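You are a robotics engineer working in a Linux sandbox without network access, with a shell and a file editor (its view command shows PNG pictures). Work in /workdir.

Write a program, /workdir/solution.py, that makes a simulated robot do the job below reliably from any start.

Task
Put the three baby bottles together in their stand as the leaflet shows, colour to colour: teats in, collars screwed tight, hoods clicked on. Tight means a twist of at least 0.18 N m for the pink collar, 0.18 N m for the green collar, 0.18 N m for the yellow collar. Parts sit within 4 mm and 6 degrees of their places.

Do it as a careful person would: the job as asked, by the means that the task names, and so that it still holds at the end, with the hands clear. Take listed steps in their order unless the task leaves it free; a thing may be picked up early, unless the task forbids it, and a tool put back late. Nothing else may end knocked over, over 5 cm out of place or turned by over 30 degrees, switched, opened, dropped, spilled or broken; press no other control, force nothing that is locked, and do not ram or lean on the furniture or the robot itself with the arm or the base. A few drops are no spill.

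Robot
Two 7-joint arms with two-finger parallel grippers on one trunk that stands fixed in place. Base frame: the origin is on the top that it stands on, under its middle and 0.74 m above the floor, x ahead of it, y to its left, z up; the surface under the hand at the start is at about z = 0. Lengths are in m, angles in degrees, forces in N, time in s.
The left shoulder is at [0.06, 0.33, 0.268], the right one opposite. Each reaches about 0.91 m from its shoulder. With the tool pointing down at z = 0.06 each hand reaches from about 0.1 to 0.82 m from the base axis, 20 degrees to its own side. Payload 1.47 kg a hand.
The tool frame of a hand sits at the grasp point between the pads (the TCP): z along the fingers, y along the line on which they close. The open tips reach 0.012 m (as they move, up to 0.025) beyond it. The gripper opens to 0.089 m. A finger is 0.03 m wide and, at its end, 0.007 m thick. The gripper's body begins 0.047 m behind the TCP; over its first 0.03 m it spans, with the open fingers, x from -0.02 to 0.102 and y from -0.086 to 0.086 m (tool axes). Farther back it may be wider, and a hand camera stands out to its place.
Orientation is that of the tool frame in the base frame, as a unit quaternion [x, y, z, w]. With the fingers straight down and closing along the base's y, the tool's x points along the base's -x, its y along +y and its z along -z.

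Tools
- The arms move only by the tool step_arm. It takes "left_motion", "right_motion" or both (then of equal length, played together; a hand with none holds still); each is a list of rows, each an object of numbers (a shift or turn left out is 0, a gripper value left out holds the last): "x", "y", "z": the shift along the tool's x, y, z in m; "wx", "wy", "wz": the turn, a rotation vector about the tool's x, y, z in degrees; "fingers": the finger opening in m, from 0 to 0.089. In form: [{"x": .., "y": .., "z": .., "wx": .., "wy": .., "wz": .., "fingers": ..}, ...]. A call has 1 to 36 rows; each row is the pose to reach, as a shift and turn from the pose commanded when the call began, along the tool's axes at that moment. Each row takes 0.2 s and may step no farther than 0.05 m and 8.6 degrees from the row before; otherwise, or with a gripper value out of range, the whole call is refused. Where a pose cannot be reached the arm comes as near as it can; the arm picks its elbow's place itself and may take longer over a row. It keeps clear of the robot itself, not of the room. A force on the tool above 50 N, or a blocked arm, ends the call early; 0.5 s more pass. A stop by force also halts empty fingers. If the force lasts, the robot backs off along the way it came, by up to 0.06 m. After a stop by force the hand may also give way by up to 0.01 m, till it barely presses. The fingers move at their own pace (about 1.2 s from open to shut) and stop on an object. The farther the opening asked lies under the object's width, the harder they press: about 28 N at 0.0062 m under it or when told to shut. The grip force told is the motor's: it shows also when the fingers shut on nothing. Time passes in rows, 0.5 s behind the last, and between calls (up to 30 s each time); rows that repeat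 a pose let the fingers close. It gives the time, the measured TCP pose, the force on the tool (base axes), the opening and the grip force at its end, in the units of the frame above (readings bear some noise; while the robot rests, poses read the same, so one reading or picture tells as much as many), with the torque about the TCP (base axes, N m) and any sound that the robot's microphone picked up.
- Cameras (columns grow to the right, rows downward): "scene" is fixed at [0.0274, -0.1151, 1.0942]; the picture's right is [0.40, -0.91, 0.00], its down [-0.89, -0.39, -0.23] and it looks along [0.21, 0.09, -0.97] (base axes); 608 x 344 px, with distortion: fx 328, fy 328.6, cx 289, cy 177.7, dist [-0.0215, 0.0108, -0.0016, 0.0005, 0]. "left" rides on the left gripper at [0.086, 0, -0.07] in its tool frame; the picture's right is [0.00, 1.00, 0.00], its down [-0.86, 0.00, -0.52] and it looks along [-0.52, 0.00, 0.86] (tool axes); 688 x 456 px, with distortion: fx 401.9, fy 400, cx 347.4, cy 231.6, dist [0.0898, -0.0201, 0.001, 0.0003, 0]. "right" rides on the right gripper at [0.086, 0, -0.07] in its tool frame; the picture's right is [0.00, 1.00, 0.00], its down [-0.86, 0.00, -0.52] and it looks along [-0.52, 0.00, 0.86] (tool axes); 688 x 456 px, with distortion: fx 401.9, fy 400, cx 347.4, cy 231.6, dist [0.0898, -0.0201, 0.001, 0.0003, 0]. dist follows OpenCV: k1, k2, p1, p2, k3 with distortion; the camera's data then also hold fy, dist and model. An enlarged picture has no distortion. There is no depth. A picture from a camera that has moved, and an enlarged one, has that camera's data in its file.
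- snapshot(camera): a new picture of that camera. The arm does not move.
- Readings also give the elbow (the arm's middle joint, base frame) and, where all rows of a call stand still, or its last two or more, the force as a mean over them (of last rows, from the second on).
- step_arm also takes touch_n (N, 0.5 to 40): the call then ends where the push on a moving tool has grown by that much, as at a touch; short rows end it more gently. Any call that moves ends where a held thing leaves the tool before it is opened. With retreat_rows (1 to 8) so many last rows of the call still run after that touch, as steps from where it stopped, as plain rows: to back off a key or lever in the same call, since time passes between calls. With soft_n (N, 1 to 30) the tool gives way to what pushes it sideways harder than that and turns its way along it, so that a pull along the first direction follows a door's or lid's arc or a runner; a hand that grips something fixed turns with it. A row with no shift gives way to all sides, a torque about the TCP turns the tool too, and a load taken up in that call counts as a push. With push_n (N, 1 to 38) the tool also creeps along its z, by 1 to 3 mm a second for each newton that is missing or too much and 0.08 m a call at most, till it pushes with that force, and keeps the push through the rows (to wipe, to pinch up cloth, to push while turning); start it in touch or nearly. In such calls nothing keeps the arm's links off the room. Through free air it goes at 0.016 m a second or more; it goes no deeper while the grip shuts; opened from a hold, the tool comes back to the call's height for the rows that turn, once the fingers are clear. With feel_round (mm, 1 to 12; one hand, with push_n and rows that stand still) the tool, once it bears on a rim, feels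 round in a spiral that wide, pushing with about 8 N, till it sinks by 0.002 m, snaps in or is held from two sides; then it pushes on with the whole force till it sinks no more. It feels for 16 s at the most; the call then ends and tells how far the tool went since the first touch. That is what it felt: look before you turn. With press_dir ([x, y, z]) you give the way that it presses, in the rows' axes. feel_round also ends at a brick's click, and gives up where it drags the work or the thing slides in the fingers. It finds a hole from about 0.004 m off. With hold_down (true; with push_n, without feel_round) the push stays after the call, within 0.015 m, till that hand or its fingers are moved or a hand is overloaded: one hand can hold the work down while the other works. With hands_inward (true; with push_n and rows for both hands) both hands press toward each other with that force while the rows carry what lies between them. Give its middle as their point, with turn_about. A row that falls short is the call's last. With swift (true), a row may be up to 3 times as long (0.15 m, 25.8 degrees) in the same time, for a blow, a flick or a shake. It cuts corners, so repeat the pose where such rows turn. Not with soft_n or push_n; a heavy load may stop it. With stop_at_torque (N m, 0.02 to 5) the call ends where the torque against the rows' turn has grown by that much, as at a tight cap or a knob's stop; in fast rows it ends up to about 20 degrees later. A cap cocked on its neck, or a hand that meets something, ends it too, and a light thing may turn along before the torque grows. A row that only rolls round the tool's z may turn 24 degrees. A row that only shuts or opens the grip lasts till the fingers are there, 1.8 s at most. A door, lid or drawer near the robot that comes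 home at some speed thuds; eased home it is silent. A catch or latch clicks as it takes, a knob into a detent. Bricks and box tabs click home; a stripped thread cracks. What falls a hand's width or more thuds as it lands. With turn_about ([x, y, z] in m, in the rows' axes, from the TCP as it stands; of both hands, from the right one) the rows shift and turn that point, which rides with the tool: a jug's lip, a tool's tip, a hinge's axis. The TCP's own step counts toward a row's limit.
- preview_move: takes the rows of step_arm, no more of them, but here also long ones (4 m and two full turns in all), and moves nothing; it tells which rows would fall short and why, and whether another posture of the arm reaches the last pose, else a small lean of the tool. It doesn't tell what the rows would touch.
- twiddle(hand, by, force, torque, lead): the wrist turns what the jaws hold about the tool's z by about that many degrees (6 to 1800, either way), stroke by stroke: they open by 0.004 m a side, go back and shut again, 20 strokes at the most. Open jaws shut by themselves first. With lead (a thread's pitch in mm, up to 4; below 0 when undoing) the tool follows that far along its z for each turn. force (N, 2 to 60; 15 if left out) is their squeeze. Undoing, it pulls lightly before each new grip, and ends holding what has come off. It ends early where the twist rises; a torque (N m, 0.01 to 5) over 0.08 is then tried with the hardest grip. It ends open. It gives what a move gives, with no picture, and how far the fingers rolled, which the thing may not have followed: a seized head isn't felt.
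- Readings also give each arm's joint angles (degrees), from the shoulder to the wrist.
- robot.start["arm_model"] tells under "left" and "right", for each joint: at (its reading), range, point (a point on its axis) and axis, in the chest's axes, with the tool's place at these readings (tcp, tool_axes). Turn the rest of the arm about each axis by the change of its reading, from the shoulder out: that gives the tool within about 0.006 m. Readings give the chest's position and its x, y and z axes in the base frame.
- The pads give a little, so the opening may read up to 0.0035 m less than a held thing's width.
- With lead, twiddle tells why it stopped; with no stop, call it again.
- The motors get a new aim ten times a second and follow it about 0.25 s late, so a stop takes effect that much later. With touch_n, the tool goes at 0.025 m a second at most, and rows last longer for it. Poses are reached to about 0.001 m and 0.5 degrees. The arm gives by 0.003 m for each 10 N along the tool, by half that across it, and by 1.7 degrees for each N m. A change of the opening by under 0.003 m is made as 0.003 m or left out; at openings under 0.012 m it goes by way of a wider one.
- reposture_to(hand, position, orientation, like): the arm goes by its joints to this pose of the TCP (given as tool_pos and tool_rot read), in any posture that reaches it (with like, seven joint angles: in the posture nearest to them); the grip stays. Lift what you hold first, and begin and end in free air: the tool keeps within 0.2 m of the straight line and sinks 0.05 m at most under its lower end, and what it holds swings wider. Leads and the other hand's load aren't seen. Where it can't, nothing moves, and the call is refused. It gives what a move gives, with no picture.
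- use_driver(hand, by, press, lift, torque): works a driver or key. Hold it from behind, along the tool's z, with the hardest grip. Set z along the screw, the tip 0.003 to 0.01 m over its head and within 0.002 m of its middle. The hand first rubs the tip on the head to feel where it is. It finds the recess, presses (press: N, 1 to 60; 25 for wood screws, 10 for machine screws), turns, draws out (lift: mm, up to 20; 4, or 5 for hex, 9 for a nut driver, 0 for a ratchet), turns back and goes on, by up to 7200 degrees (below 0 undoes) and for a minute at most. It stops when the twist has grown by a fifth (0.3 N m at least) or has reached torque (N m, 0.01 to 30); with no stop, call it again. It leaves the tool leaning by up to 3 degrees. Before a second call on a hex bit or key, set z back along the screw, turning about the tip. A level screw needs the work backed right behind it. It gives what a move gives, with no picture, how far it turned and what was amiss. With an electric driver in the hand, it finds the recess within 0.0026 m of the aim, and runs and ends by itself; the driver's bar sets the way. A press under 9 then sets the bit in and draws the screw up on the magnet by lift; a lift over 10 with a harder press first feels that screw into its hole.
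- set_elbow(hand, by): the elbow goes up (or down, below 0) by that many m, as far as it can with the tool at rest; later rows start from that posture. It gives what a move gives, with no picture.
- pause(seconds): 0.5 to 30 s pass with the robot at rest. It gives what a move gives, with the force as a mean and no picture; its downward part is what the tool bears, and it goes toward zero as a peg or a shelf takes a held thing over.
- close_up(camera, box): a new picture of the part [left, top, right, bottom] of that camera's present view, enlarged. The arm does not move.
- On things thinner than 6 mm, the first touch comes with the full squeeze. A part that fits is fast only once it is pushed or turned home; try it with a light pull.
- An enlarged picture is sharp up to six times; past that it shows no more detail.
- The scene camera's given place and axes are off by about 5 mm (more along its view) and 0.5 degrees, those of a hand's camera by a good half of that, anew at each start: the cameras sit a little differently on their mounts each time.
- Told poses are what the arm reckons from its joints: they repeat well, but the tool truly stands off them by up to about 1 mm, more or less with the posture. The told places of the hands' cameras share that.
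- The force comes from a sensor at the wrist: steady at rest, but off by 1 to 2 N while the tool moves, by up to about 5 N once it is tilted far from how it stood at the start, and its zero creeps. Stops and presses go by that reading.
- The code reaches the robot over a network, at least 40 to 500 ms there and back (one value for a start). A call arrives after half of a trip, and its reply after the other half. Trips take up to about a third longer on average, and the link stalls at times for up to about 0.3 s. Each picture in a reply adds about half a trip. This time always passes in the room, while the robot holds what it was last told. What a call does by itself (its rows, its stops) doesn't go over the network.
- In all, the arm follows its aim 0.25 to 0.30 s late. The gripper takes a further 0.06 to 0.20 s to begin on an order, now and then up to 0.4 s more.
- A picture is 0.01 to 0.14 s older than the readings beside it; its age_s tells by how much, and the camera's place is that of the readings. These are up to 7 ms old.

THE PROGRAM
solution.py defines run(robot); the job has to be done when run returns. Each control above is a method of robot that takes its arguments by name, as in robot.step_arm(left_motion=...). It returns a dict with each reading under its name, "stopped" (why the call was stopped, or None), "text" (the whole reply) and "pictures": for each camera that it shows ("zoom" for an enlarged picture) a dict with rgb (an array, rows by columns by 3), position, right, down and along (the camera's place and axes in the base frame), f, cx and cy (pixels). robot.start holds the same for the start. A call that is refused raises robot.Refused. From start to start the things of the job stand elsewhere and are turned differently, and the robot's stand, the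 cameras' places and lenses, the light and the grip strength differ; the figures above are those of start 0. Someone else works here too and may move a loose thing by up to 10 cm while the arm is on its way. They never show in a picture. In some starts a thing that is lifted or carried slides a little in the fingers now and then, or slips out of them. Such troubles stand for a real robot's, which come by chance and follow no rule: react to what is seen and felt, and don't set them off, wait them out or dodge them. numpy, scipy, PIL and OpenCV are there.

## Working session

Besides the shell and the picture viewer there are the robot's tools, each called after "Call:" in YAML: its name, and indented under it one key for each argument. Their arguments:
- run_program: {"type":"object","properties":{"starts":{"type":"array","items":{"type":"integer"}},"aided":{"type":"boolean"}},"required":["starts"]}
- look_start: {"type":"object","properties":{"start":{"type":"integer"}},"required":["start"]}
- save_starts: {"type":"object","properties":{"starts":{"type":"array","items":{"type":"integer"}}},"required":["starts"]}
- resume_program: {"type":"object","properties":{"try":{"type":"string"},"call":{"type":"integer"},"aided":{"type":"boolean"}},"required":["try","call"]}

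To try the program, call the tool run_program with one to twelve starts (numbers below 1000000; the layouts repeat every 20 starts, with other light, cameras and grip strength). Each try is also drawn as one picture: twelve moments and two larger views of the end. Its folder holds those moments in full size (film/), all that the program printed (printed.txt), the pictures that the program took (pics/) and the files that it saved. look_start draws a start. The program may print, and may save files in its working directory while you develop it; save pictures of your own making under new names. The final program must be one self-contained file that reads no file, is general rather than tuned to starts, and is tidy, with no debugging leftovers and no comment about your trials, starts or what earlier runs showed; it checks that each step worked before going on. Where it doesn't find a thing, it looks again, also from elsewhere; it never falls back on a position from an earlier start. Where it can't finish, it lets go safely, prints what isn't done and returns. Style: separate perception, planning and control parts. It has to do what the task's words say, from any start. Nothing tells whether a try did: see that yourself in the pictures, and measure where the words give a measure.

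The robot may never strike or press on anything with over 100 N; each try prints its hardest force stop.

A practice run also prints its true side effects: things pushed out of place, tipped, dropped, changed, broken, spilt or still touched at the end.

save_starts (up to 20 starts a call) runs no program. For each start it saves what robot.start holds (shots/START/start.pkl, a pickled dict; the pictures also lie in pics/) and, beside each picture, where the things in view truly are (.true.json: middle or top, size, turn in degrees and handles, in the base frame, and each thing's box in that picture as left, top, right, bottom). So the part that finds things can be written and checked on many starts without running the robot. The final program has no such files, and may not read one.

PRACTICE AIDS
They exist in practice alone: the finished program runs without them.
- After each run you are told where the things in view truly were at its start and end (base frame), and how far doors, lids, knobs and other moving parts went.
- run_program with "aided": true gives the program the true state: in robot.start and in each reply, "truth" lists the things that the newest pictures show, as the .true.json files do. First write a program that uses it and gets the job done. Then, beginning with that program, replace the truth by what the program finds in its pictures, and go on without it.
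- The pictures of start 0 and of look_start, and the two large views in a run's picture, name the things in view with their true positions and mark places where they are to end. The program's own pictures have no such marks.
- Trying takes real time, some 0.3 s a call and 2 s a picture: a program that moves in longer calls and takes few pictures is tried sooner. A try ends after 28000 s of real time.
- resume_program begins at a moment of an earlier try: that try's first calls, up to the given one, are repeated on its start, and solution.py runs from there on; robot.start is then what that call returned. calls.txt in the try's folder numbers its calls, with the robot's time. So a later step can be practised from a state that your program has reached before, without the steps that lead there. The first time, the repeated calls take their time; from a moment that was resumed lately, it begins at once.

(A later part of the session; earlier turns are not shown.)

```bash
cd /workdir && cat src/42_search.py src/40_pictures.py
```

```text
# ----------------------------------------------------------------------------
# Perception: searching the table
# ----------------------------------------------------------------------------

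TILE = 16
NEUTRAL_TINT = np.array([0.03, 0.18])
TINTS = {"pink": (0.87, -0.5), "green": (-0.95, -0.3), "yellow": (0.1, 1.0), "beige": (0.0, 0.0)}


def table_grid(x_range, y_range, cell):
    x, y = np.meshgrid(np.arange(*x_range, cell), np.arange(*y_range, cell), indexing="ij")
    return np.stack([x, y, np.zeros_like(x)], 2)


def match_grid(view, part, grid):
    """`match` for the part shifted to each point of a grid, as a score and the weight that it deserves."""
    score, seen = np.zeros((2, *grid.shape[:2]), np.float32)
    for i, j in itertools.product(range(0, grid.shape[0], TILE), range(0, grid.shape[1], TILE)):
        tile = np.s_[i:i + TILE, j:j + TILE]
        if view.sees(view.project(grid[tile][::5, ::5] + part.middle)).any():
            middle = grid[tile].mean((0, 1))
            found = match(view, part.moved(frame_at(middle)), grid[tile].reshape(-1, 3) - middle)
            score[tile], seen[tile] = np.reshape(found, (2, *grid[tile].shape[:2]))
    return score, np.clip((seen - 0.35) / 0.5, 0.0, 1.0)


def pooled_match(views, part, grid, slack):
    """The mean score over the views; each view may be off by `slack` cells."""
    total, weight = np.zeros((2, *grid.shape[:2]), np.float32)
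    for view in views:
        score, seen = match_grid(view, part, grid)
        total += seen * cv2.dilate(score * (seen > 0), np.ones((2 * slack + 1, 2 * slack + 1), np.uint8))
        weight += seen
    return cv2.GaussianBlur(total / (weight + 0.3), (0, 0), 0.5 + slack / 2)


def peaks(scores, least, count):
    """The cells of the highest separate peaks."""
    highest = (scores >= cv2.dilate(scores, np.ones((11, 11), np.uint8))) & (scores > least)
    return sorted(map(tuple, np.argwhere(highest)), key=lambda cell: -scores[cell])[:count]


def leaflet_points(across, up):
    """Points on the leaflet's sloping face, in its own frame."""
    return np.outer(across, (0, 1, 0)) + np.outer(up, unit(LEAFLET[[1, 0, 2]] * (1, 0, 1)))


def find_leaflet(views):
    """The frame at which the leaflet's border runs between the most unlike colours."""
    half, along = LEAFLET[0] / 2, np.linspace(0.02, 0.25, 12)
    across = np.r_[np.linspace(-0.95, 0.95, 24) * half, np.full(12, half), np.full(12, -half)]
    border = leaflet_points(across, np.r_[np.zeros(24), along, along])
    outward = leaflet_points(np.repeat((0, 1, -1), (24, 12, 12)), np.repeat((-1, 0), 24))
    place, yaw = np.array([0.58, 0.0, 0.0]), 0.0
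    for spread, swing, step in (((0.2, 0.45), 30.0, 0.012), ((0.03, 0.03), 6.0, 0.004)):
        shifts = place + table_grid((-spread[0], spread[0]), (-spread[1], spread[1]), step).reshape(-1, 3)
        best = -1.0
        for turn in yaw + np.arange(-swing, swing + 0.1, 250.0 * step):
            probes = np.array([border - step * outward, border + step * outward]) @ turns(UP, math.radians(turn)).T
            total, count = np.zeros((2, len(shifts), len(border)))
            for view in views:
                inner, outer = (view.cells(view.project(shifts[:, None] + points)) for points in probes)
                seen = view.clear[inner] * view.clear[outer]
                change = view.channels[inner] - view.channels[outer]
                total += seen * np.clip(change[..., 0], -0.1, 0.25)
                count += seen
            scores = (total / (count + 0.3)).mean(1)
            if scores.max() > best:
                best, place, found = scores.max(), shifts[scores.argmax()], turn
        yaw = found
    return frame_at(place, turns(UP, math.radians(yaw)))


def nearby(spread):
    return table_grid((-spread, spread + 1e-6), (-spread, spread + 1e-6), 0.001).reshape(-1, 3)


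def agreement(views, part, slack=0.0):
    """How much of the part's outline shows as edges, over all views that have it in sight."""
    total = weight = 0.0
    for view in views:
        scores, seen = match(view, part, nearby(slack))
        share = np.clip((seen.min() - 0.25) / 0.5, 0.0, 1.0)
        total, weight = total + share * scores.max(), weight + share
    return total / max(weight, 0.3)


def leaning(views, part):
    """How well the part shows, and where, if it need not rest flat on the table."""
    part = copy.deepcopy(part)
    fit(views, [part], ANY_WAY, reaches=(7.0, 6.0, 5.0, 4.0, 3.0, 3.0, 2.0))
    return agreement(views, part, 0.002), part


def follow(view, part, shifts, play=ON_TABLE, axes=np.eye(3)):
    """The part as it shows after one of these small shifts, and how well it shows."""
    scores, seen = match(view, part, shifts)
    found = part.moved(frame_at(shifts[np.argmax(scores * (seen > 0.1) - 5.0 * np.linalg.norm(shifts, axis=1))]))
    fit([view], [found], play, axes, reaches=(6.0, 5.0, 4.0, 3.0, 3.0, 2.0))
    scores, seen = match(view, found, np.zeros((1, 3)))
    return found, scores[0] * (seen[0] > 0.1)


def tint(views, part):
    """The part's colour as red against green, and both against blue."""
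    inside = circles(part, [(0.85 * r, h) for r, h in part.shape.pieces[0]])
    spots = [view.project(inside) for view in views]
    pixels = np.concatenate([view.rgb[view.cells(at[view.sees(at)])] for view, at in zip(views, spots)])
    unclipped = pixels.max(1) < 250
    if unclipped.sum() > 30:
        pixels = pixels[unclipped]
    red, green, blue = np.log(pixels.T + 10.0)
    return np.median([red - green, (red + green) / 2 - blue], axis=1) if len(pixels) else NEUTRAL_TINT


def name_colours(views, parts, colours):
    """Gives parts of one kind the colours that suit them best, each colour once."""
    tints = np.array([tint(views, part) for part in parts]).reshape(-1, 2) - NEUTRAL_TINT
    for k, c in zip(*linear_sum_assignment(tints @ np.array([TINTS[c] for c in colours]).T, maximize=True)):
        parts[k].colour = colours[c]


def has_its_colour(views, part):
    seen = tint(views, part) - NEUTRAL_TINT
    return part.kind == "teat" or part.colour == max(COLOURS, key=lambda colour: seen @ TINTS[colour])


# ----------------------------------------------------------------------------
# Perception: pictures and the outlines of parts in them
# ----------------------------------------------------------------------------

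DIRECTIONS = 12
OPPONENT = np.array([[0.3, 0.5, 0.2], [1.2, -1.2, 0.0], [0.5, 0.5, -1.0]], np.float32)
CIRCLE = np.array([heading(a) for a in np.arange(0.0, 360.0, 5.0)])


class View:
    """A picture of a hand camera, freed of distortion. `mount` corrects the camera's told place."""

    def __init__(self, picture, tool, opening, mount):
        self.tool, self.mount = tool, mount
        self.told = frame_at(picture["position"], np.array([picture[k] for k in ("right", "down", "along")]).T)
        self.focal = np.array([picture["f"], picture.get("fy", picture["f"])])
        self.centre = np.array([picture["cx"], picture["cy"]])
        lens = np.array([[self.focal[0], 0, self.centre[0]], [0, self.focal[1], self.centre[1]], [0, 0, 1]])
        rgb = np.asarray(picture["rgb"], np.uint8)
        maps = cv2.initUndistortRectifyMap(lens, np.array(picture.get("dist", np.zeros(5)), float), None, lens,
                                           rgb.shape[1::-1], cv2.CV_32FC1)
        self.rgb = cv2.remap(rgb, *maps, cv2.INTER_CUBIC, borderMode=cv2.BORDER_REPLICATE)
        self.clear = cv2.remap(np.ones(rgb.shape[:2], np.uint8), *maps, cv2.INTER_NEAREST)
        self.clear[:3] = self.clear[-3:] = self.clear[:, :3] = self.clear[:, -3:] = 0
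        for corners in finger_corners(opening):
            self.cover(corners @ tool[:3, :3].T + tool[:3, 3], 8)

    @property
    def frame(self):
        return self.told @ frame_at(self.mount[:3], rotation(self.mount[3:]))

    def project(self, points):
        frame = self.frame
        local = (points - frame[:3, 3]) @ frame[:3, :3]
        return local[..., :2] / np.maximum(local[..., 2:], 0.01) * self.focal + self.centre

    def pixel_size(self, point):
        return max((point - self.told[:3, 3]) @ self.told[:3, 2], 0.05) / self.focal[0]

    def cover(self, points, margin):
        """Marks what lies behind a convex body as out of sight."""
        hull = cv2.convexHull(np.clip(self.project(points), -5000, 5000).astype(np.int32))
        cv2.fillConvexPoly(self.clear, hull, 0)
        cv2.polylines(self.clear, [hull], True, 0, 2 * margin)

    def hide(self, part):
        self.cover(circles(part, np.concatenate(part.shape.pieces)), 3)

    def cells(self, pixels):
        height, width = self.clear.shape
        return (np.clip(pixels[..., 1] + 0.5, 0, height - 1).astype(int),
                np.clip(pixels[..., 0] + 0.5, 0, width - 1).astype(int))

    def sees(self, pixels):
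        return self.clear[self.cells(pixels)] > 0

    def shows(self, part):
        return self.sees(self.project(circles(part, part.shape.pieces[0]))).mean() > 0.15

    def channels(self):
        """Brightness and two colour differences, in parts of the brightness around."""
        channels = self.rgb.astype(np.float32) @ OPPONENT.T
        around = cv2.blur(cv2.blur(channels[..., 0], (41, 41)), (41, 41)) + 40.0
        channels[..., 0] = cv2.GaussianBlur(channels[..., 0], (0, 0), 0.8)
        channels[..., 1:] = cv2.GaussianBlur(channels[..., 1:], (0, 0), 1.2)
        return channels / around[..., None]

    def edges(self):
        """For each direction and pixel, how clearly an edge across that direction lies there or next to it."""
        gx, gy = (cv2.Sobel(self.channels, cv2.CV_32F, *order, scale=1 / 8) for order in ((1, 0), (0, 1)))
        xx, yy, xy = (gx * gx).sum(2), (gy * gy).sum(2), (gx * gy).sum(2)
        maps = []
        for angle in np.arange(DIRECTIONS) * 2 * math.pi / DIRECTIONS:
            aligned = np.maximum((xx - yy) * math.cos(angle) + 2 * xy * math.sin(angle), 0) / (xx + yy + 1e-9)
            power = (xx + yy) * aligned ** 2
            maps.append(cv2.dilate(255 * aligned ** 2 * power / (power + 0.025 ** 2), None).astype(np.uint8))
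        return np.array(maps)


def finger_corners(opening):
    """Corners of convex bodies, in the tool frame, that hide as much from the camera as the fingers do."""
    tip, pad = tip_reach(opening), opening / 2
    bodies = (((-0.015, 0.015), (pad, pad + 0.007), (tip - 0.07, tip)),
              ((-0.015, 0.015), (pad, pad + 0.013), (tip - 0.07, tip - 0.020)),
              ((-0.013, 0.013), (pad, pad + 0.05), (tip - 0.07, tip - 0.042)))
    return [np.array(list(itertools.product(*body))) * (1, s, 1) for body in bodies for s in (1, -1)]


def circles(part, profile):
    """Points on the circles (radius, height) about a part's axis."""
    radii, heights = np.array(profile).T[:, :, None, None]
    return (part.foot + heights * part.axis + radii * (CIRCLE @ axes_along(part.axis).T)).reshape(-1, 3)


def outline(view, part, spacing):
    """Points on the edges that a part shows, so many pixels apart, and their normals in the picture."""
    shape, pieces = part.shape, len(part.shape.pieces)
    facing = [[ring] for rings, outward in ((shape.rings, part.axis), (shape.foot_rings, -part.axis)) for ring in rings
              if unit(view.told[:3, 3] - part.foot - ring[1] * part.axis) @ outward > 0.3]
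    loops, borders = [], []
    for profile in (*shape.pieces, *facing):
        points = circles(part, profile)
        pixels = view.project(points)
        hull = cv2.convexHull(pixels.astype(np.float32), returnPoints=False)[:, 0]
        hull = np.r_[hull, hull[0]]
        sides = np.diff(pixels[hull], axis=0)
        normals = unit(sides[:, ::-1] * (1, -1))
        run = np.r_[0.0, np.cumsum(np.linalg.norm(sides, axis=1))]
        at = np.interp(np.arange(0.0, min(run[-1], 3000.0), spacing), run, np.arange(len(run)))
        k = np.minimum(at.astype(int), len(sides) - 1)
        loops.append((points[hull[k]] + (at - k)[:, None] * (points[hull[k + 1]] - points[hull[k]]), normals[k]))
        borders.append((normals, (normals * pixels[hull[:-1]]).sum(1)))
    for k, (points, normals) in enumerate(loops[:pieces]):
        pixels, free = view.project(points), np.ones(len(points), bool)
        for others, offsets in borders[:k] + borders[k + 1:pieces]:
            free &= (pixels @ others.T - offsets).max(1) > 0.0
        loops[k] = points[free], normals[free]
    return tuple(np.concatenate(column) for column in zip(*loops))


def match(view, part, shifts):
    """For each shift of the part: how much of its outline shows as edges, and what share is in sight."""
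    points, normals = outline(view, part, max(4.0, part.shape.radius / view.pixel_size(part.middle) / 5.0))
    direction = np.round(np.arctan2(normals[:, 1], normals[:, 0]) / math.pi * DIRECTIONS).astype(int) % DIRECTIONS
    rows, columns = view.cells(view.project(shifts[:, None] + points))
    seen = view.clear[rows, columns]
    count = seen.sum(1)
    return (view.edges[direction, rows, columns] * seen).sum(1) / 255.0 / np.maximum(count, 1), count / len(points)


def nearest_edges(view, part, reach):
    """Points of the outline, their normals, how many pixels farther out an edge lies, and its weight."""
    points, normals = outline(view, part, 3.0)
    pixels = view.project(points)
    seen = view.sees(pixels - reach * normals) & view.sees(pixels + reach * normals)
    points, normals, pixels = points[seen], normals[seen], pixels[seen]
    if not len(points):
        return points, normals, np.zeros(0), np.zeros(0)
    steps = np.arange(-reach - 1.0, reach + 1.1, 0.5)
    probes = (pixels[:, None] + steps[:, None] * normals[:, None]).astype(np.float32)
    profiles = cv2.remap(view.channels, probes, None, cv2.INTER_CUBIC)
    strength = np.linalg.norm(profiles[:, 2:] - profiles[:, :-2], axis=2)
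    before, here, after = strength[:, :-2], strength[:, 1:-1], strength[:, 2:]
    peaks = np.where((here >= before) & (here > after), here, 0.0)
    rows, k = np.arange(len(points)), (peaks * np.exp(-(steps[2:-2] / reach) ** 2)).argmax(1)
    bend = np.minimum(before - 2 * here + after, -1e-6)[rows, k]
    offsets = steps[2:-2][k] + 0.25 * np.clip((before - after)[rows, k] / bend, -1, 1)
    return points, normals, offsets, peaks[rows, k] ** 2 / (peaks[rows, k] ** 2 + 0.02 ** 2)


ON_TABLE = np.array([0.01, 0.01, 1e-6, 1e-6, 1e-6, 0.2])
ANY_WAY = np.array([0.01, 0.01, 0.004, 0.12, 0.12, 0.12])
MOUNT_PLAY = np.array([0.002, 0.002, 0.005, 0.005, 0.005, 0.005])


def fit(views, parts, play=ON_TABLE, axes=np.eye(3), mount=None, reaches=(5.0, 4.0, 3.0, 3.0, 2.0)):
    """Moves the parts, and the camera's mount if given, till the outlines lie on the pictures' edges.

    `play` tells how far a part may shift along and turn about `axes`.
    """
    prior = np.concatenate([play] * len(parts) + [MOUNT_PLAY]) ** -2.0
    moved = np.zeros(len(prior))
    if mount is not None:
        moved[-6:] = mount
    for reach in reaches:
        normal, pull = np.diag(prior), -prior * moved
        for view, (k, part) in itertools.product(views, enumerate(parts)):
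            if not view.shows(part):
                continue
            points, normals, offsets, weights = nearest_edges(view, part, reach)
            frame = view.frame
            local = (points - frame[:3, 3]) @ frame[:3, :3]
            slope = normals * view.focal / local[:, 2:]
            slope = np.c_[slope, -(slope * local[:, :2]).sum(1) / local[:, 2]]
            shift = slope @ frame[:3, :3].T
            rows = np.c_[shift @ axes, np.cross(points - part.middle, shift) @ axes,
                         np.c_[slope, np.cross(local, slope)] * -float(view.mount is mount)]
            weights = 0.25 * weights / (1.0 + (offsets / (0.3 * reach)) ** 2)
            index = np.r_[6 * k:6 * k + 6, -6:0]
            normal[np.ix_(index, index)] += rows.T @ (weights[:, None] * rows)
            pull[index] += rows.T @ (weights * offsets)
        step = np.linalg.solve(normal, pull)
        moved += step
        for part, twist in zip(parts, step.reshape(-1, 2, 3) @ axes.T):
            middle, part.axis = part.middle + twist[0], rotation(twist[1]) @ part.axis
            part.foot = middle - part.axis * part.shape.height / 2
        if mount is not None:
            mount += step[-6:]
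```

```bash
cd /workdir && cat src/70_task.py; cat t_hand.py
```

```text
# ----------------------------------------------------------------------------
# The job
# ----------------------------------------------------------------------------

# Where the hands look from: degrees outward, distance from the arm's base, height, tilt.
LOOKOUTS = (((-50, 0.30, 0.38, 0), (-42, 0.47, 0.40, -25), (0, 0.40, 0.40, -25), (35, 0.28, 0.38, 0)),
            ((-65, 0.36, 0.42, -10), (-25, 0.30, 0.42, -15), (-20, 0.52, 0.40, -25), (20, 0.46, 0.40, -20)))
OPEN = 0.089
TRIES = 10


class Job:
    def __init__(self, robot):
        self.body = Body(robot)
        self.world = World()
        self.planner = Planner(robot.start, self.world)
        self.arms = {side: Arm(self.body, side) for side in SIDES}
        self.eyes = Eyes(self.world, [np.zeros(3)] + [arm.shoulder for arm in self.planner.arms.values()])
        self.explored = False
        self.visit = None    # the latest visit that an arm set out on
        self.tries = collections.Counter()

    # Getting about

    def travel(self, arm, goal, slack=50.0):
        """Moves the hand along a clear route; the joints end within `slack` degrees of the goal if they can."""
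        other = self.arms[opposite(arm.side)]
        solids = self.planner.obstacles(arm.side, other.joints, other.opening)
        for _ in range(3):
            route = self.planner.route(arm.side, arm.joints, goal, arm.opening, arm.held, solids)
            if route is None:
                raise Blocked(f"the {arm.side} arm finds no clear way")
            legs = zip([arm.joints, *route], route)
            path = np.concatenate([np.linspace(a, b, 2 + int(np.abs(b - a).max() * 4)) for a, b in legs])
            arrived = arm.sweep(self.planner.arms[arm.side].links(path)[:, 7])
            arm.check_grip()
            if arrived:
                if np.abs(arm.joints - goal).max() > slack:
                    self.swivel(arm, goal)
                return
            self.swivel(arm, path[np.abs(path - arm.joints).max(1).argmin()])
        raise Blocked(f"the {arm.side} arm does not get through")

    def swivel(self, arm, goal):
        """Brings the elbow to where the plan has it."""
        with contextlib.suppress(Blocked):
            for joints in self.planner.swivel(arm.side, arm.joints, goal):
                arm.reposture(joints)
        arm.check_grip()

    def go_above(self, visit):
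        arm, self.visit = self.arms[visit.side], visit
        self.travel(arm, visit.above, slack=25.0)
        if np.abs(arm.joints - visit.above)[3:].max() > 90.0:
            raise Blocked(f"the {arm.side} wrist has come out flipped over")

    def park(self, side):
        arm, home = self.arms[side], self.planner.homes[side]
        if not arm.is_at(self.planner.arms[side].links(home)[0, 7], 0.02, 10.0):
            self.travel(arm, home)

    # Looking around

    def look_from(self, side, postures):
        views = []
        self.park(opposite(side))
        for joints in postures:
            with contextlib.suppress(Blocked):
                self.travel(self.arms[side], joints)
            views.append(self.eyes.view(self.arms[side]))
        return views

    def survey(self, dropped=True, thorough=False):
        """Looks over the table, and from further places if something is missing; tells what it saw."""
        world, views = self.world, []
        for lookouts in LOOKOUTS:
            for side in SIDES:
                views += self.look_from(side, [self.planner.upright_posture(side, *place) for place in lookouts])
            if thorough and lookouts is not LOOKOUTS[-1]:
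                continue
            if world.leaflet is None:
                world.leaflet = find_leaflet(views)
            if not self.eyes.sees_stand(views):
                self.eyes.find_stand(views)
            self.eyes.review(views)
            self.eyes.find_parts(views, dropped)
            if world.cups and not any(world.unseen(kind) for kind in ORDER):
                return views
            dropped = True
        if not world.cups:
            raise Mishap("the stand is not to be seen")
        return views

    def explore(self):
        for side in sorted(SIDES, key=lambda side: -abs(self.arms[side].pose[1, 3])):
            self.arms[side].shift(max(0.0, 0.38 - self.arms[side].pose[2, 3]) * UP)
            self.park(side)
        views = self.survey(dropped=False)
        for side in reversed(SIDES):
            views += self.look_from(side, self.planner.turns_over_stand(side, 0.21))
        self.eyes.calibrate(views)
        self.world.early = self.planner.early_bottles()
        self.explored = True

    def inspect(self):
        """Makes sure from above that the finished bottles stand in their places."""
        side = "left" if self.world.stand()[1, 3] > 0.0 else "right"
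        self.eyes.review_stacks(self.look_from(side, self.planner.turns_over_stand(side, 0.36)))
        if self.world.steps_left():
            raise Mishap("a bottle does not look finished")

    # Taking and setting down

    def aim(self, arm, part, planned, grasp):
        """The grasp's pose for the part as it shows now; None, with the hand drawn back, if it has been moved."""
        if not self.eyes.locate(self.eyes.view(arm), part):
            self.world.loose.remove(part)
            raise Mishap(f"the {part} is not where it was")
        pose = motion(planned, part) @ grasp.pose
        if within(shift_and_turn(grasp.pose, pose), 0.008, 8.0):
            return pose
        arm.shift((pose[2, 3] + HOVER - arm.pose[2, 3]) * UP)
        return None

    def come_down_to(self, arm, part, grasp):
        """Brings the open fingers around the part, looking on the way; tells whether it stayed where it was."""
        aim = functools.partial(self.aim, arm, part, copy.deepcopy(part), grasp)
        fingertips = grasp.pose[2, 3] - tip_reach(jaws_for(part))
        over_its_top = max(2 * part.middle[2] - fingertips, 0.0) + 0.012
        if (pose := aim()) is None:
            return False
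        arm.settle_at(frame_at(over_its_top * UP) @ pose)
        if (pose := aim()) is None:
            return False
        if not arm.move(pose, pace=0.005, touch_n=5.0):
            raise Mishap(f"the fingers met something on the way to the {part}")
        return aim() is not None

    def with_room(self, thing, plan):
        """What `plan` gives, if need be after clearing away loose parts around the thing."""
        for _ in range(TRIES):
            found = plan()
            if found:
                return found
            part = self.planner.in_the_way(thing, plan)
            if part is None:
                break
            self.put_down(self.pick(part, functools.partial(self.planner.clearing, part)).then)
        if thing in self.world.loose:
            self.rake(thing)
        raise Mishap(f"the hands had no room at the {thing}")

    def rake(self, part):
        """Draws a part that cannot be gripped where it lies into the open, under the tips of the shut fingers."""
        visit, drag = self.planner.raking(part)
        if visit:
            arm = self.arms[visit.side]
            self.park(opposite(arm.side))
            arm.fingers(0.0)
            self.go_above(visit)
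            arm.settle_at(frame_at(0.015 * UP) @ visit.pose)
            arm.lower_to(max(visit.pose[2, 3] - 0.012, visit.pose[2, 3] - part.middle[2]))
            arm.wipe(drag)
            arm.shift(HOVER * UP)
            self.world.loose.remove(part)

    def pick(self, part, plan):
        """Takes the part with the grasp that `plan` gives for where it lies, and tells that grasp."""
        for _ in range(TRIES):
            grasp = self.with_room(part, plan)
            arm = self.arms[grasp.side]
            self.park(opposite(arm.side))
            arm.fingers(jaws_for(part))
            self.go_above(grasp)
            if self.come_down_to(arm, part, grasp):
                break
        else:
            raise Mishap(f"the {part} does not stay in its place")
        arm.fingers(part.shape.squeeze)
        if not arm.grips(part):
            raise Mishap(f"the fingers did not close on the {part}")
        arm.held = part.moved(np.linalg.inv(arm.pose))
        arm.held.foot[1], arm.held.axis = 0.0, unit(arm.held.axis * (1, 0, 1))
        self.world.loose.remove(part)
        self.eyes.note_grip(self.eyes.view(arm), arm.held)
        arm.shift(HOVER * UP, pace=0.02)
        arm.check_grip()
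        return grasp

    def let_go(self, arm):
        part, arm.held = arm.held.moved(arm.pose), None
        arm.fingers(jaws_for(part))
        arm.shift(HOVER * UP)
        return part

    def put_down(self, visit):
        """Sets the held part down on the table."""
        if visit is None:
            raise Blocked("there is no place to put a part down")
        arm = self.arms[visit.side]
        self.go_above(visit)
        arm.settle_at(frame_at(0.012 * UP) @ visit.pose)
        arm.lower_to(visit.pose[2, 3] - 0.002)
        part = self.let_go(arm)
        if part.tilt < 5.0:
            part.foot[2], part.axis = 0.0, UP.copy()
            self.world.loose.append(part)

    def stand_up(self, part):
        """Turns a fallen part toward upright and looks how it has come to rest."""
        self.put_down(self.pick(part, functools.partial(self.planner.righting, part)).then)
        self.clear_hands()
        self.survey()

    # The steps of the leaflet

    def look_at_stack(self, view, colour):
        if self.eyes.locate_top(view, colour) is None:
            raise Mishap(f"the {colour} place does not look as it should")

    def fit(self, kind, colour):
        world, stack, shape = self.world, self.world.stacks[colour], SHAPES[kind]
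        parts = [part for part in world.loose if part.kind == kind and part.colour in (colour, "beige")]
        if not parts:
            raise Mishap(f"no {kind} for the {colour} place is to be seen")
        seat = world.seat(kind, colour)
        part = min(parts, key=lambda part: (not part.upright, flat_distance(part.foot, seat)))
        if not part.upright:
            self.stand_up(part)
            return
        arm = self.arms[self.pick(part, functools.partial(self.planner.transfer, part, seat, stack)).side]
        visit = self.planner.placing(arm.side, arm.held, seat, stack)
        if visit is None:
            raise Mishap(f"the {arm.held} cannot be brought to its place")
        self.go_above(visit)
        for _ in range(3):
            view = self.eyes.view(arm)
            self.eyes.locate_held(view, arm.held)
            self.look_at_stack(view, colour)
            target = upright_pose(arm.held, world.seat(kind, colour), yaw_of(visit.pose[:3, :3]))
            arm.settle_at(frame_at((shape.entry - shape.seat + 0.006) * UP) @ target)
            if arm.insert(target[2, 3]):
                break
            arm.shift((target[2, 3] + HOVER - arm.pose[2, 3]) * UP)
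            arm.check_grip()
        else:
            raise Mishap(f"the {arm.held} does not go into its place")
        clicked = kind == "hood" and arm.press_home(22.0)
        part = self.let_go(arm)
        part.foot, part.axis, part.fast = world.seat(kind, colour), UP.copy(), clicked
        stack.append(part)
        off = self.eyes.locate_top(self.eyes.view(arm), colour)
        if not clicked and (off is None or off > 0.003):
            stack.pop()
            raise Mishap(f"the {part} does not sit in its place")

    def fasten(self, kind, colour):
        if kind == "collar":
            self.screw(colour)
        else:
            self.click(colour)
        self.world.stacks[colour][-1].fast = True

    def click(self, colour):
        """Presses the hood on with the tips of the shut fingers."""
        hood = self.world.stacks[colour][-1]
        visit = self.planner.pressing(colour)
        if visit is None:
            raise Mishap(f"no hand gets onto the {hood}")
        arm = self.arms[visit.side]
        self.park(opposite(arm.side))
        self.go_above(visit)
        self.look_at_stack(self.eyes.view(arm), colour)
        arm.fingers(0.0)
        target = frame_at(at_height(hood.foot, visit.pose[2, 3]), visit.pose[:3, :3])
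        arm.settle_at(frame_at(0.012 * UP) @ target)
        arm.lower_to(target[2, 3] - 0.004)
        clicked = arm.press_home(33.0)
        arm.shift(HOVER * UP)
        if not clicked:
            raise Mishap(f"the {hood} does not click on")

    def screw(self, colour):
        stack = self.world.stacks[colour]
        bottle, collar = stack[0], stack[-1]
        hold, turn, stroke = self.with_room(collar, functools.partial(self.planner.screwing, colour))
        holder, turner = self.arms[hold.side], self.arms[turn.side]
        self.park(turner.side)
        holder.fingers(HOLDER_OPENING)
        self.go_above(hold)
        holder.settle_at(frame_at(0.09 * UP) @ hold.pose)
        if not holder.move(hold.pose, pace=0.005, touch_n=6.0):
            raise Mishap(f"the holding hand met something beside the {bottle}")
        holder.settle_at(hold.pose)
        holder.fingers(0.0)
        if not holder.grips(bottle):
            raise Mishap(f"the fingers did not close on the {bottle}")
        turner.fingers(collar.shape.width + 0.010)
        self.go_above(turn)
        self.look_at_stack(self.eyes.view(turner), colour)
        pose = frame_at(at_height(collar.foot, turn.pose[2, 3]), turn.pose[:3, :3])
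        turner.settle_at(frame_at(0.03 * UP) @ pose)
        if not turner.move(pose, pace=0.005, touch_n=6.0):
            raise Mishap(f"the turning hand met something beside the {collar}")
        turner.settle_at(pose)
        screwing = Screwing(turner, stroke, collar)
        twist = screwing.tighten()
        print(f"The {collar} is tight: {twist:.2f} N m after {screwing.turned:.0f} degrees.")
        collar.foot[2], collar.fast = SCREWED_DOWN, True
        screwing.let_go()
        turner.shift(HOVER * UP)
        self.park(turner.side)
        holder.fingers(HOLDER_OPENING)
        holder.shift(0.11 * UP)

    # Going through the job

    def clear_hands(self):
        """Frees the hands, the higher one first, and parks them; a held part is stood on the table."""
        for arm in sorted(self.arms.values(), key=lambda arm: -arm.pose[2, 3]):
            if not arm.held and arm.read("finger_force") > 3.0:
                arm.fingers(min(arm.opening + 0.015, OPEN))
            arm.shift(np.clip(0.26 - arm.pose[2, 3], 0.0, 0.13) * UP)
            with contextlib.suppress(Mishap):
                arm.check_grip()
            if arm.held:
                self.put_down(self.planner.unloading(arm.side, arm.held, arm.pose))
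            arm.fingers(OPEN)
            self.park(arm.side)

    def next_step(self):
        """The first step left on a bottle that has not been given up, or None."""
        steps = self.world.steps_left()
        given_up = {step.colour for step in steps if self.tries[step] >= TRIES}
        return next((step for step in steps if step.colour not in given_up), None)

    def run(self):
        troubled, doubts = False, 0
        while step := self.next_step():
            self.tries[step] += 1
            self.visit = None
            try:
                if troubled:
                    self.clear_hands()
                if not self.explored:
                    self.explore()
                elif doubts:
                    self.survey(thorough=doubts > 1)
                if step == self.next_step():
                    getattr(self, step.verb)(step.kind, step.colour)
                if not self.world.steps_left():
                    self.inspect()
                troubled, doubts = False, 0
            except Mishap as mishap:
                print(f"Trouble: {mishap}.")
                troubled = True
                if not isinstance(mishap, Blocked):
                    doubts += 1
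                elif self.visit:
                    self.planner.shunned.append(self.visit)


def run(robot):
    job = Job(robot)
    try:
        job.run()
    finally:
        left = [f"{step.verb} the {step.colour} {step.kind}" for step in job.world.steps_left()]
        if left:
            with contextlib.suppress(Mishap):
                job.clear_hands()
        print(f"Still to do: {', '.join(left)}." if left else "All three bottles are put together.")
import pickle,sys,glob
for f in sorted(glob.glob('src/*.py')): exec(open(f).read())
np.set_printoptions(precision=3,suppress=True,linewidth=200)
run=sys.argv[1]; P=pickle.load(open(f'runs/{run}/pics.pkl','rb'))
files=sorted(glob.glob(f'runs/{run}/pics/*.png'),key=lambda f:int(f.split('/')[-1].split('_')[0]))
def load(n):
    k=next(k for k,p in enumerate(P) if p['n']==n); p=P[k]; f=files[k+len(files)-len(P)]
    r=p['reading']; c=p['cam']; tool=frame_at(r[c+'_tool_pos'],Rotation.from_quat(r[c+'_tool_rot']).as_matrix())
    return View({**p['data'],'rgb':cv2.imread(f)[...,::-1]},tool,r[c+'_opening'],np.zeros(6)),p
if __name__=='__main__':
  ims=[]
  for n in map(int,sys.argv[3:]):
    v,p=load(n); t=next(t for t in p['truth'] if t['name']==sys.argv[2]); kind=t['name'].split()[-1]
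    part=Part(kind,'',at_height(t['centre'],t['foot_top_z'][0])); print(n,part.foot,t['tilt'],v.tool[:3,3])
    s=np.arange(-.012,.03,.002); sc,seen=match(v,part,np.outer(s,UP)); print(np.c_[s*1000,sc,seen].T.round(2))
    im=v.rgb.copy(); im[v.clear==0]//=2
    for q in v.project(outline(v,part,5)[0]): cv2.circle(im,tuple(q.astype(int)),1,(0,0,255),-1)
    ims.append(im)
  cv2.imwrite('tmp/a.png',np.hstack(ims)[...,::-1])
```

```bash
cd /workdir && cat dev_tail.py | head -80; grep -n "in_hand\|locate_held" runs/047_start67/trace.txt | head -20
```

```text
import pickle as _pickle, os as _os, time as _time, traceback as _tb
DEV={'truth':[],'n':0}
class _Spy:
    def __init__(s,robot):
        s.r=robot; s.start={**{k:v for k,v in _pickle.load(open('/workdir/shots/0/start.pkl','rb')).items() if k=='arm_model'},**robot.start}; s.Refused=robot.Refused; s.log=open('trace.txt','w'); s.last=robot.start; s.pics=[]; s.n=0; s.seen={}
    def __getattr__(s,name):
        def f(**k):
            import inspect
            who='/'.join([x.function for x in inspect.stack(0)[1:7] if x.function not in('call','play','run','f','_run','<module>')][::-1])
            try: r=getattr(s.r,name)(**k)
            except s.Refused as e:
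                print('REFUSED',name,who,e,{a:b for a,b in k.items() if 'motion' not in a},file=s.log,flush=True); raise
            s.n+=1
            if 'left_tool_pos' in r: s.last=r
            if r.get('pictures'):
                DEV['truth']=r.get('truth',[])
                for cam,p in r['pictures'].items():
                    s.pics.append(dict(n=s.n,who=who,cam=cam,data={a:b for a,b in p.items() if a!='rgb'},truth=r.get('truth'),reading={a:b for a,b in s.last.items() if a.startswith(('left_','right_'))}))
                _pickle.dump(s.pics,open('pics.pkl','wb'))
            h=k.get('hand') or ('left' if 'left_motion' in k else 'right' if 'right_motion' in k else k.get('camera')) or s.h
            s.h=h
            if name!='snapshot' and h in('left','right'):
                R=Rotation.from_quat(r[h+'_tool_rot']).as_matrix()
                x=' dq %.0f'%np.abs(np.array(k['like'])-r[h+'_joint angles']).max() if 'like' in k else ''
                print(s.n,who,h[0],r[h+'_tool_pos'],'y%.0f'%wrap(yaw_of(R)),'F',r.get(h+'_mean force',r[h+'_contact_force']),'T',r[h+'_ft_torque'][2],'o',r[h+'_opening'],r[h+'_finger_force'],x,(r['stopped'] or '')[:110].replace('the force on the tool changed by as much as was asked; the commanded pose now lies','touch'),r.get('heard',''),[a for a in r if 'reach' in a] or '',file=s.log)
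            else: print(s.n,who,name,file=s.log)
            for t in r.get('truth',[]):
                key=t['name']
                if key=='teat': continue
                old=s.seen.get(key)
                if old and (np.linalg.norm(np.array(old['centre'])-t['centre'])>.004 and t['foot_top_z'][0]<.003 or t['tilt']>8>old['tilt']):
                    print('   MOVED',key,old['centre'],t['centre'],t['yaw'],t['tilt'],file=s.log)
                s.seen[key]=t
            s.log.flush()
            return r
        return f
_travel=Job.travel
def _tr(self,arm,goal,*a,**k):
    q0=arm.joints
    try: _travel(self,arm,goal,*a,**k)
    finally:
        K=self.planner.arms[arm.side]; el=lambda q:(K.links(q)[0,3]@np.r_[K.elbow,1])[:3]
        print('   TRAVEL',q0.round(),'goal',goal.round(),'got',arm.joints.round(),'elbow off %.3f'%np.linalg.norm(el(goal)-el(arm.joints)),file=DEV['spy'].log)
Job.travel=_tr
def _spy_eyes():
    def tr(kind,colour,foot):
        c=[t for t in DEV['truth'] if t['name'].split()[-1]==kind and (kind=='teat' or t['name'].split()[0]==colour)]
        if not c: return ''
        t=min(c, key=lambda t:flat_distance(t['centre'],foot)); return ' err %s z %.4f/%.3f tilt %s'%((1000*(foot[:2]-t['centre'][:2])).round(1),foot[2],t['foot_top_z'][0],t['tilt'])
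    def wrap_(name):
        f=getattr(Eyes,name)
        def g(self,view,x,*a):
            old=x.foot.copy() if hasattr(x,'foot') else None
            r=f(self,view,x,*a)
            if name=='locate_top':
                p=(self.world.stacks[x] or [self.world.cups[x]])[-1]; m=''
            elif name=='locate': p=x; m='moved %.1f'%(1000*flat_distance(old,x.foot))
            else: p=x.moved(view.tool); m='slid %s ax %s'%((1000*(x.foot-old)).round(1),x.axis.round(3))
            print('   EYE',name,p,r,m,'score %.2f'%DEV['score'],tr(p.kind,p.colour,at_height(p.middle,p.lowest)),file=DEV['spy'].log)
            return r
        setattr(Eyes,name,g)
    for n in('locate','locate_held','locate_top'): wrap_(n)
    global follow
    f0=follow
    def follow(*a,**k):
        r=f0(*a,**k); DEV['score']=r[1]; return r
    fp=Eyes.find_parts; cd=Eyes.candidates
    def c(self,*a):
        r=cd(self,*a); self.dbg+=r; return r
    Eyes.candidates=c
    def g(self,views,fallen):
        self.dbg=[]; n=len(self.world.loose); fp(self,views,fallen)
        if fallen: print('   CANDS',[('%.2f'%s,p.kind,p.middle[:2].round(3).tolist(),round(p.tilt)) for s,p in sorted(self.dbg,key=lambda h:-h[0])[:8]],file=DEV['spy'].log)
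        print('   FOUND',[(str(p),p.foot.round(3).tolist(),p.axis.round(2).tolist()) for p in self.world.loose[n:]],'unseen',[(k,self.world.unseen(k)) for k in ORDER if self.world.unseen(k)],file=DEV['spy'].log)
    Eyes.find_parts=g
_spy_eyes()
_mi=Mishap.__init__
def _m(self,*a): _mi(self,*a); print('   MISHAP',a,file=DEV['spy'].log,flush=True)
74:   EYE locate_held pink bottle None slid [0.  0.7 0. ] ax [ 0. -0. -1.] score 0.91  err [-1.4 -0.8] z 0.0984/0.098 tilt 1
104:   EYE locate_held pink bottle None slid [0.  0.3 0. ] ax [ 0. -0. -1.] score 0.62  err [-1.3 -0.5] z 0.0981/0.075 tilt 0
136:   EYE locate_held pink bottle None slid [ 0.  -0.1  0. ] ax [ 0. -0. -1.] score 0.62  err [-1.7 -0.4] z 0.0983/0.075 tilt 0
244:   EYE locate_held pink bottle None slid [0.  0.7 0. ] ax [-0.208  0.    -0.978] score 0.93  err [-1.9  0.1] z 0.0972/0.098 tilt 0
274:   EYE locate_held teat None slid [ 0.  -0.1  0. ] ax [-0.002  0.    -1.   ] score 0.64  err [0.7 0.2] z 0.2060/0.206 tilt 0
307:   EYE locate_held pink collar None slid [0.  0.7 0. ] ax [ 0.002 -0.    -1.   ] score 0.89  err [-0.1 -0.4] z 0.2030/0.203 tilt 0
403:   EYE locate_held green bottle None slid [0.6 1.1 1.1] ax [-0.02 -0.   -1.  ] score 0.92  err [-1.4  0.1] z 0.0965/0.098 tilt 0
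430:   EYE locate_held teat None slid [0.  0.1 0. ] ax [ 0.005  0.    -1.   ] score 0.55  err [-0.1 -0.4] z 0.2043/0.205 tilt 0
461:   EYE locate_held green collar None slid [0.  0.7 0. ] ax [-0.001 -0.    -1.   ] score 0.88  err [ 0.1 -0.9] z 0.2006/0.201 tilt 0
561:   EYE locate_held yellow bottle None slid [-1.   1.   0.3] ax [-0.002 -0.    -1.   ] score 0.93  err [-1.   0.3] z 0.0967/0.097 tilt 0
592:   EYE locate_held teat None slid [0. 0. 0.] ax [ 0.004  0.    -1.   ] score 0.58  err [-0.3  0.4] z 0.2048/0.205 tilt 1
626:   EYE locate_held yellow collar None slid [0.  0.5 0. ] ax [ 0. -0. -1.] score 0.92  err [ 0.1 -0.5] z 0.2021/0.202 tilt 0
728:   EYE locate_held pink hood None slid [0.  0.9 0. ] ax [-0.001 -0.    -1.   ] score 0.78  err [-0.3 -0.1] z 0.2102/0.210 tilt 0
772:   EYE locate_held green hood None slid [0.  0.8 0. ] ax [-0.002  0.    -1.   ] score 0.94  err [-0.2 -1. ] z 0.2089/0.209 tilt 0
821:   EYE locate_held yellow hood None slid [0.3 0.7 0.5] ax [ 0.007  0.    -1.   ] score 0.92  err [ 0.2 -1. ] z 0.2091/0.209 tilt 0
```

```bash
cd /workdir && cat src/60_control.py
```

```text
# ----------------------------------------------------------------------------
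# Control
# ----------------------------------------------------------------------------

ROW_KEYS = ("x", "y", "z", "wx", "wy", "wz")
TWIST_AIMED = 1.8 * TWIST_NEEDED
GIVE = 0.0002    # m by which an arm yields sideways for each newton


class Mishap(Exception):
    """A step did not go as planned."""


class Blocked(Mishap):
    """An arm did not get where it should; nothing on the table has changed."""


class Body:
    """The robot and its latest readings."""

    def __init__(self, robot):
        self.robot = robot
        self.reading = robot.start
        self.heard = []

    def call(self, control, **arguments):
        try:
            self.reading = getattr(self.robot, control)(**arguments)
        except self.robot.Refused as refusal:
            raise Blocked(f"{control} was refused ({refusal})") from refusal
        if self.reading.get("heard"):
            self.heard.append(str(self.reading["heard"]))
        return self.reading


def shift_and_turn(start, end):
    """What leads from one tool pose to another, in the terms of a row."""
    change = np.linalg.inv(start) @ end
    return np.r_[change[:3, 3], np.degrees(rotation_vector(change[:3, :3]))]


def within(step, metres, degrees):
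    return np.linalg.norm(step[:3]) < metres and np.linalg.norm(step[3:]) < degrees


class Arm:
    """One arm with its gripper, camera and wrist sensor."""

    def __init__(self, body, side):
        self.body, self.side = body, side
        self.held = None    # the part between the fingers, in the tool frame

    def read(self, name):
        return np.array(self.body.reading[f"{self.side}_{name}"], float)

    @property
    def pose(self):
        return frame_at(self.read("tool_pos"), Rotation.from_quat(self.read("tool_rot")).as_matrix())

    @property
    def joints(self):
        return self.read("joint angles")

    @property
    def opening(self):
        return float(self.read("opening"))

    @property
    def force(self):
        return self.read("mean force" if f"{self.side}_mean force" in self.body.reading else "contact_force")

    def rest(self):
        self.body.call("pause", seconds=0.5)

    def picture(self):
        return self.body.robot.snapshot(camera=self.side)["pictures"][self.side]

    def play(self, rows, **options):
        """Runs the rows; tells whether they ran to their end."""
        return not self.body.call("step_arm", **{f"{self.side}_motion": rows}, **options)["stopped"]

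    def move(self, target, pace=0.03, turn_pace=8.0, rest=0, **options):
        """Goes straight to a tool pose; tells whether nothing stopped it."""
        step = shift_and_turn(self.pose, target)
        count = max(1, math.ceil(np.linalg.norm(step[:3]) / pace), math.ceil(np.linalg.norm(step[3:]) / turn_pace))
        count = min(count, 36 - rest)
        return self.play([dict(zip(ROW_KEYS, (step * min(k / count, 1.0)).tolist()))
                          for k in range(1, count + rest + 1)], **options)

    def is_at(self, target, metres=0.005, degrees=3.0):
        return within(shift_and_turn(self.pose, target), metres, degrees)

    def sweep(self, poses):
        """Goes through tool poses that lie close together, slower with a load; tells whether it got to the last."""
        pace = (0.025, 6.0) if self.held else (0.047, 8.0)
        rows, last = [], self.pose
        for pose, following in zip(poses, [*poses[1:], None]):
            if following is not None and within(shift_and_turn(last, following), *pace):
                continue
            row, last = shift_and_turn(self.pose, pose), pose
            rows.append(dict(zip(ROW_KEYS, row.tolist())))
            if following is None or len(rows) == 36 or np.linalg.norm(row[3:]) > 150.0:
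                if not self.play(rows) or not self.is_at(pose):
                    return False
                rows, last = [], self.pose
        return True

    def shift(self, vector, **options):
        return self.move(frame_at(vector) @ self.pose, **options)

    def wipe(self, vector):
        """Shifts along the table while pressing down lightly."""
        self.shift(vector, pace=0.004, push_n=3.0, press_dir=(self.pose[:3, :3].T @ -UP).tolist())

    def roll(self, degrees, sink=0.0, **options):
        """Turns about the tool's own axis; positive is the way that tightens."""
        return self.move(self.pose @ frame_at(sink * UP, turns(UP, math.radians(degrees))), **options)

    def settle_at(self, target):
        """Goes to a tool pose in free air and takes out what the readings show to be left over."""
        for gain in (1.0, 0.5, 0.33):
            if gain < 1.0 and self.is_at(target, 0.0025, 1.5):
                ran = self.shift(gain * (target - self.pose)[:3, 3], rest=1)
            else:
                ran = self.move(target, rest=1)
            self.check_grip()
            if not ran or self.is_at(target, 0.0006, 1.0):
                break
        if not self.is_at(target, 0.003, 2.0):
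            raise Blocked(f"the {self.side} hand does not get to its place")

    def fingers(self, opening):
        self.play([{"fingers": float(opening)}])

    def reposture(self, joints):
        """Takes another posture for the same tool pose."""
        self.body.call("reposture_to", hand=self.side, position=self.read("tool_pos").tolist(),
                       orientation=self.read("tool_rot").tolist(), like=joints.tolist())

    def grips(self, part):
        return abs(self.opening - part.shape.width) < 0.006 and self.read("finger_force") > 3.0

    def check_grip(self):
        dropped = "left the tool" in (self.body.reading.get("stopped") or "")
        if self.held and (dropped or not self.grips(self.held)):
            part, self.held = self.held, None
            raise Mishap(f"the {part} slipped out of the fingers")

    def lower_to(self, height, press=3.0):
        """Lowers the tool till it bears on something or is at that height; tells the force and torque on it."""
        self.rest()
        free = np.array([self.force, self.read("ft_torque")])
        for _ in range(5):
            arrived = self.shift((height - self.pose[2, 3]) * UP, pace=0.003, touch_n=press)
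            self.check_grip()
            if arrived:
                break
            self.shift(-0.0008 * UP, rest=3)
            if (self.force - free[0])[2] > 1.0:
                break
        return np.array([self.force, self.read("ft_torque")]) - free

    def insert(self, height):
        """Feels the held part into its place, where the tool is at that height; tells whether it got there."""
        shape = self.held.shape
        for attempt in range(5):
            force, torque = self.lower_to(height - 0.005)
            if self.pose[2, 3] < height + min((shape.entry - shape.seat) / 2, 0.008):
                return True
            # The part bears on the side where it sticks out over a hole, or where it falls short of a neck.
            foot = self.pose[:3, :3] @ self.held.foot
            lever = at_height(np.cross(UP, torque - np.cross(foot, force)), 0.0) / max(force[2], 1.0)
            if np.linalg.norm(force[:2]) > max(0.8, 0.5 * force[2]):
                way = at_height(force, 0.0)
            elif np.linalg.norm(lever) > 0.009:
                way = lever if self.held.kind in ("collar", "hood") else -lever
            else:
                way = heading(100.0 * attempt)
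            self.shift(0.004 * UP)
            self.shift(0.0012 * unit(way))
        return False

    def press_home(self, limit):
        """Pushes straight down, harder and harder, till a click is heard; tells whether it was."""
        spot, self.body.heard = self.pose[:3, 3], []
        for _ in range(24):
            if self.body.heard or self.force[2] > limit or self.pose[2, 3] < spot[2] - 0.008:
                break
            aside = at_height(spot - self.pose[:3, 3] + GIVE * self.force, 0.0)
            self.shift(aside - 0.0015 * UP, rest=2)
        clicked = any("snap" in sound or "click" in sound for sound in self.body.heard)
        self.shift(GIVE * self.force)
        return clicked


class Screwing:
    """One hand turns a collar stroke by stroke while the other holds its bottle."""

    def __init__(self, turner, stroke, collar):
        self.turner, self.stroke, self.collar = turner, stroke, collar
        self.start = turner.pose
        self.zero = self.turner.read("ft_torque")[2]
        self.turned = 0.0

    @property
    def used(self):
        return wrap(yaw_of(self.start[:3, :3]) - yaw_of(self.turner.pose[:3, :3]))

    @property
    def twist(self):
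        return self.turner.read("ft_torque")[2] - self.zero

    def let_go(self):
        self.turner.fingers(self.collar.shape.width + 0.010)
        self.turner.roll(-self.used, sink=-0.001 - THREAD_PITCH * self.used / 360.0)

    def regrip(self):
        if self.turner.opening < self.collar.shape.width + 0.005:
            self.let_go()
            if not self.turner.is_at(self.start, 0.0015):
                self.turner.settle_at(self.start)
        self.turner.fingers(0.0)
        if not self.turner.grips(self.collar):
            raise Mishap(f"the {self.collar} is not between the fingers")

    def turn(self, degrees, **options):
        before = self.used
        finished = self.turner.roll(degrees, sink=THREAD_PITCH * degrees / 360.0, **options)
        self.turned += self.used - before
        return finished

    def run_down(self):
        """Turns till the collar begins to resist."""
        while self.turned < 1200.0:
            self.regrip()
            self.turner.shift(-0.001 * UP)
            while self.used < self.stroke - 5.0:
                if not self.turn(self.stroke - self.used, turn_pace=6.0, stop_at_torque=0.15):
                    return
        raise Mishap(f"the {self.collar} turns without getting tight")

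    def tighten(self):
        """Goes on in small steps till the twist stays well over what is needed; tells the twist."""
        for _ in range(8):
            self.run_down()
            for _ in range(14):
                if self.used > self.stroke - 2.0:
                    self.regrip()
                self.turn(1.0)
                twists = [self.twist]
                while len(twists) < 4 and np.mean(twists) > TWIST_AIMED:
                    self.turner.rest()
                    twists.append(self.twist)
                if np.mean(twists) > TWIST_AIMED:
                    return float(np.mean(twists))
        raise Mishap(f"the {self.collar} does not get tight")
```

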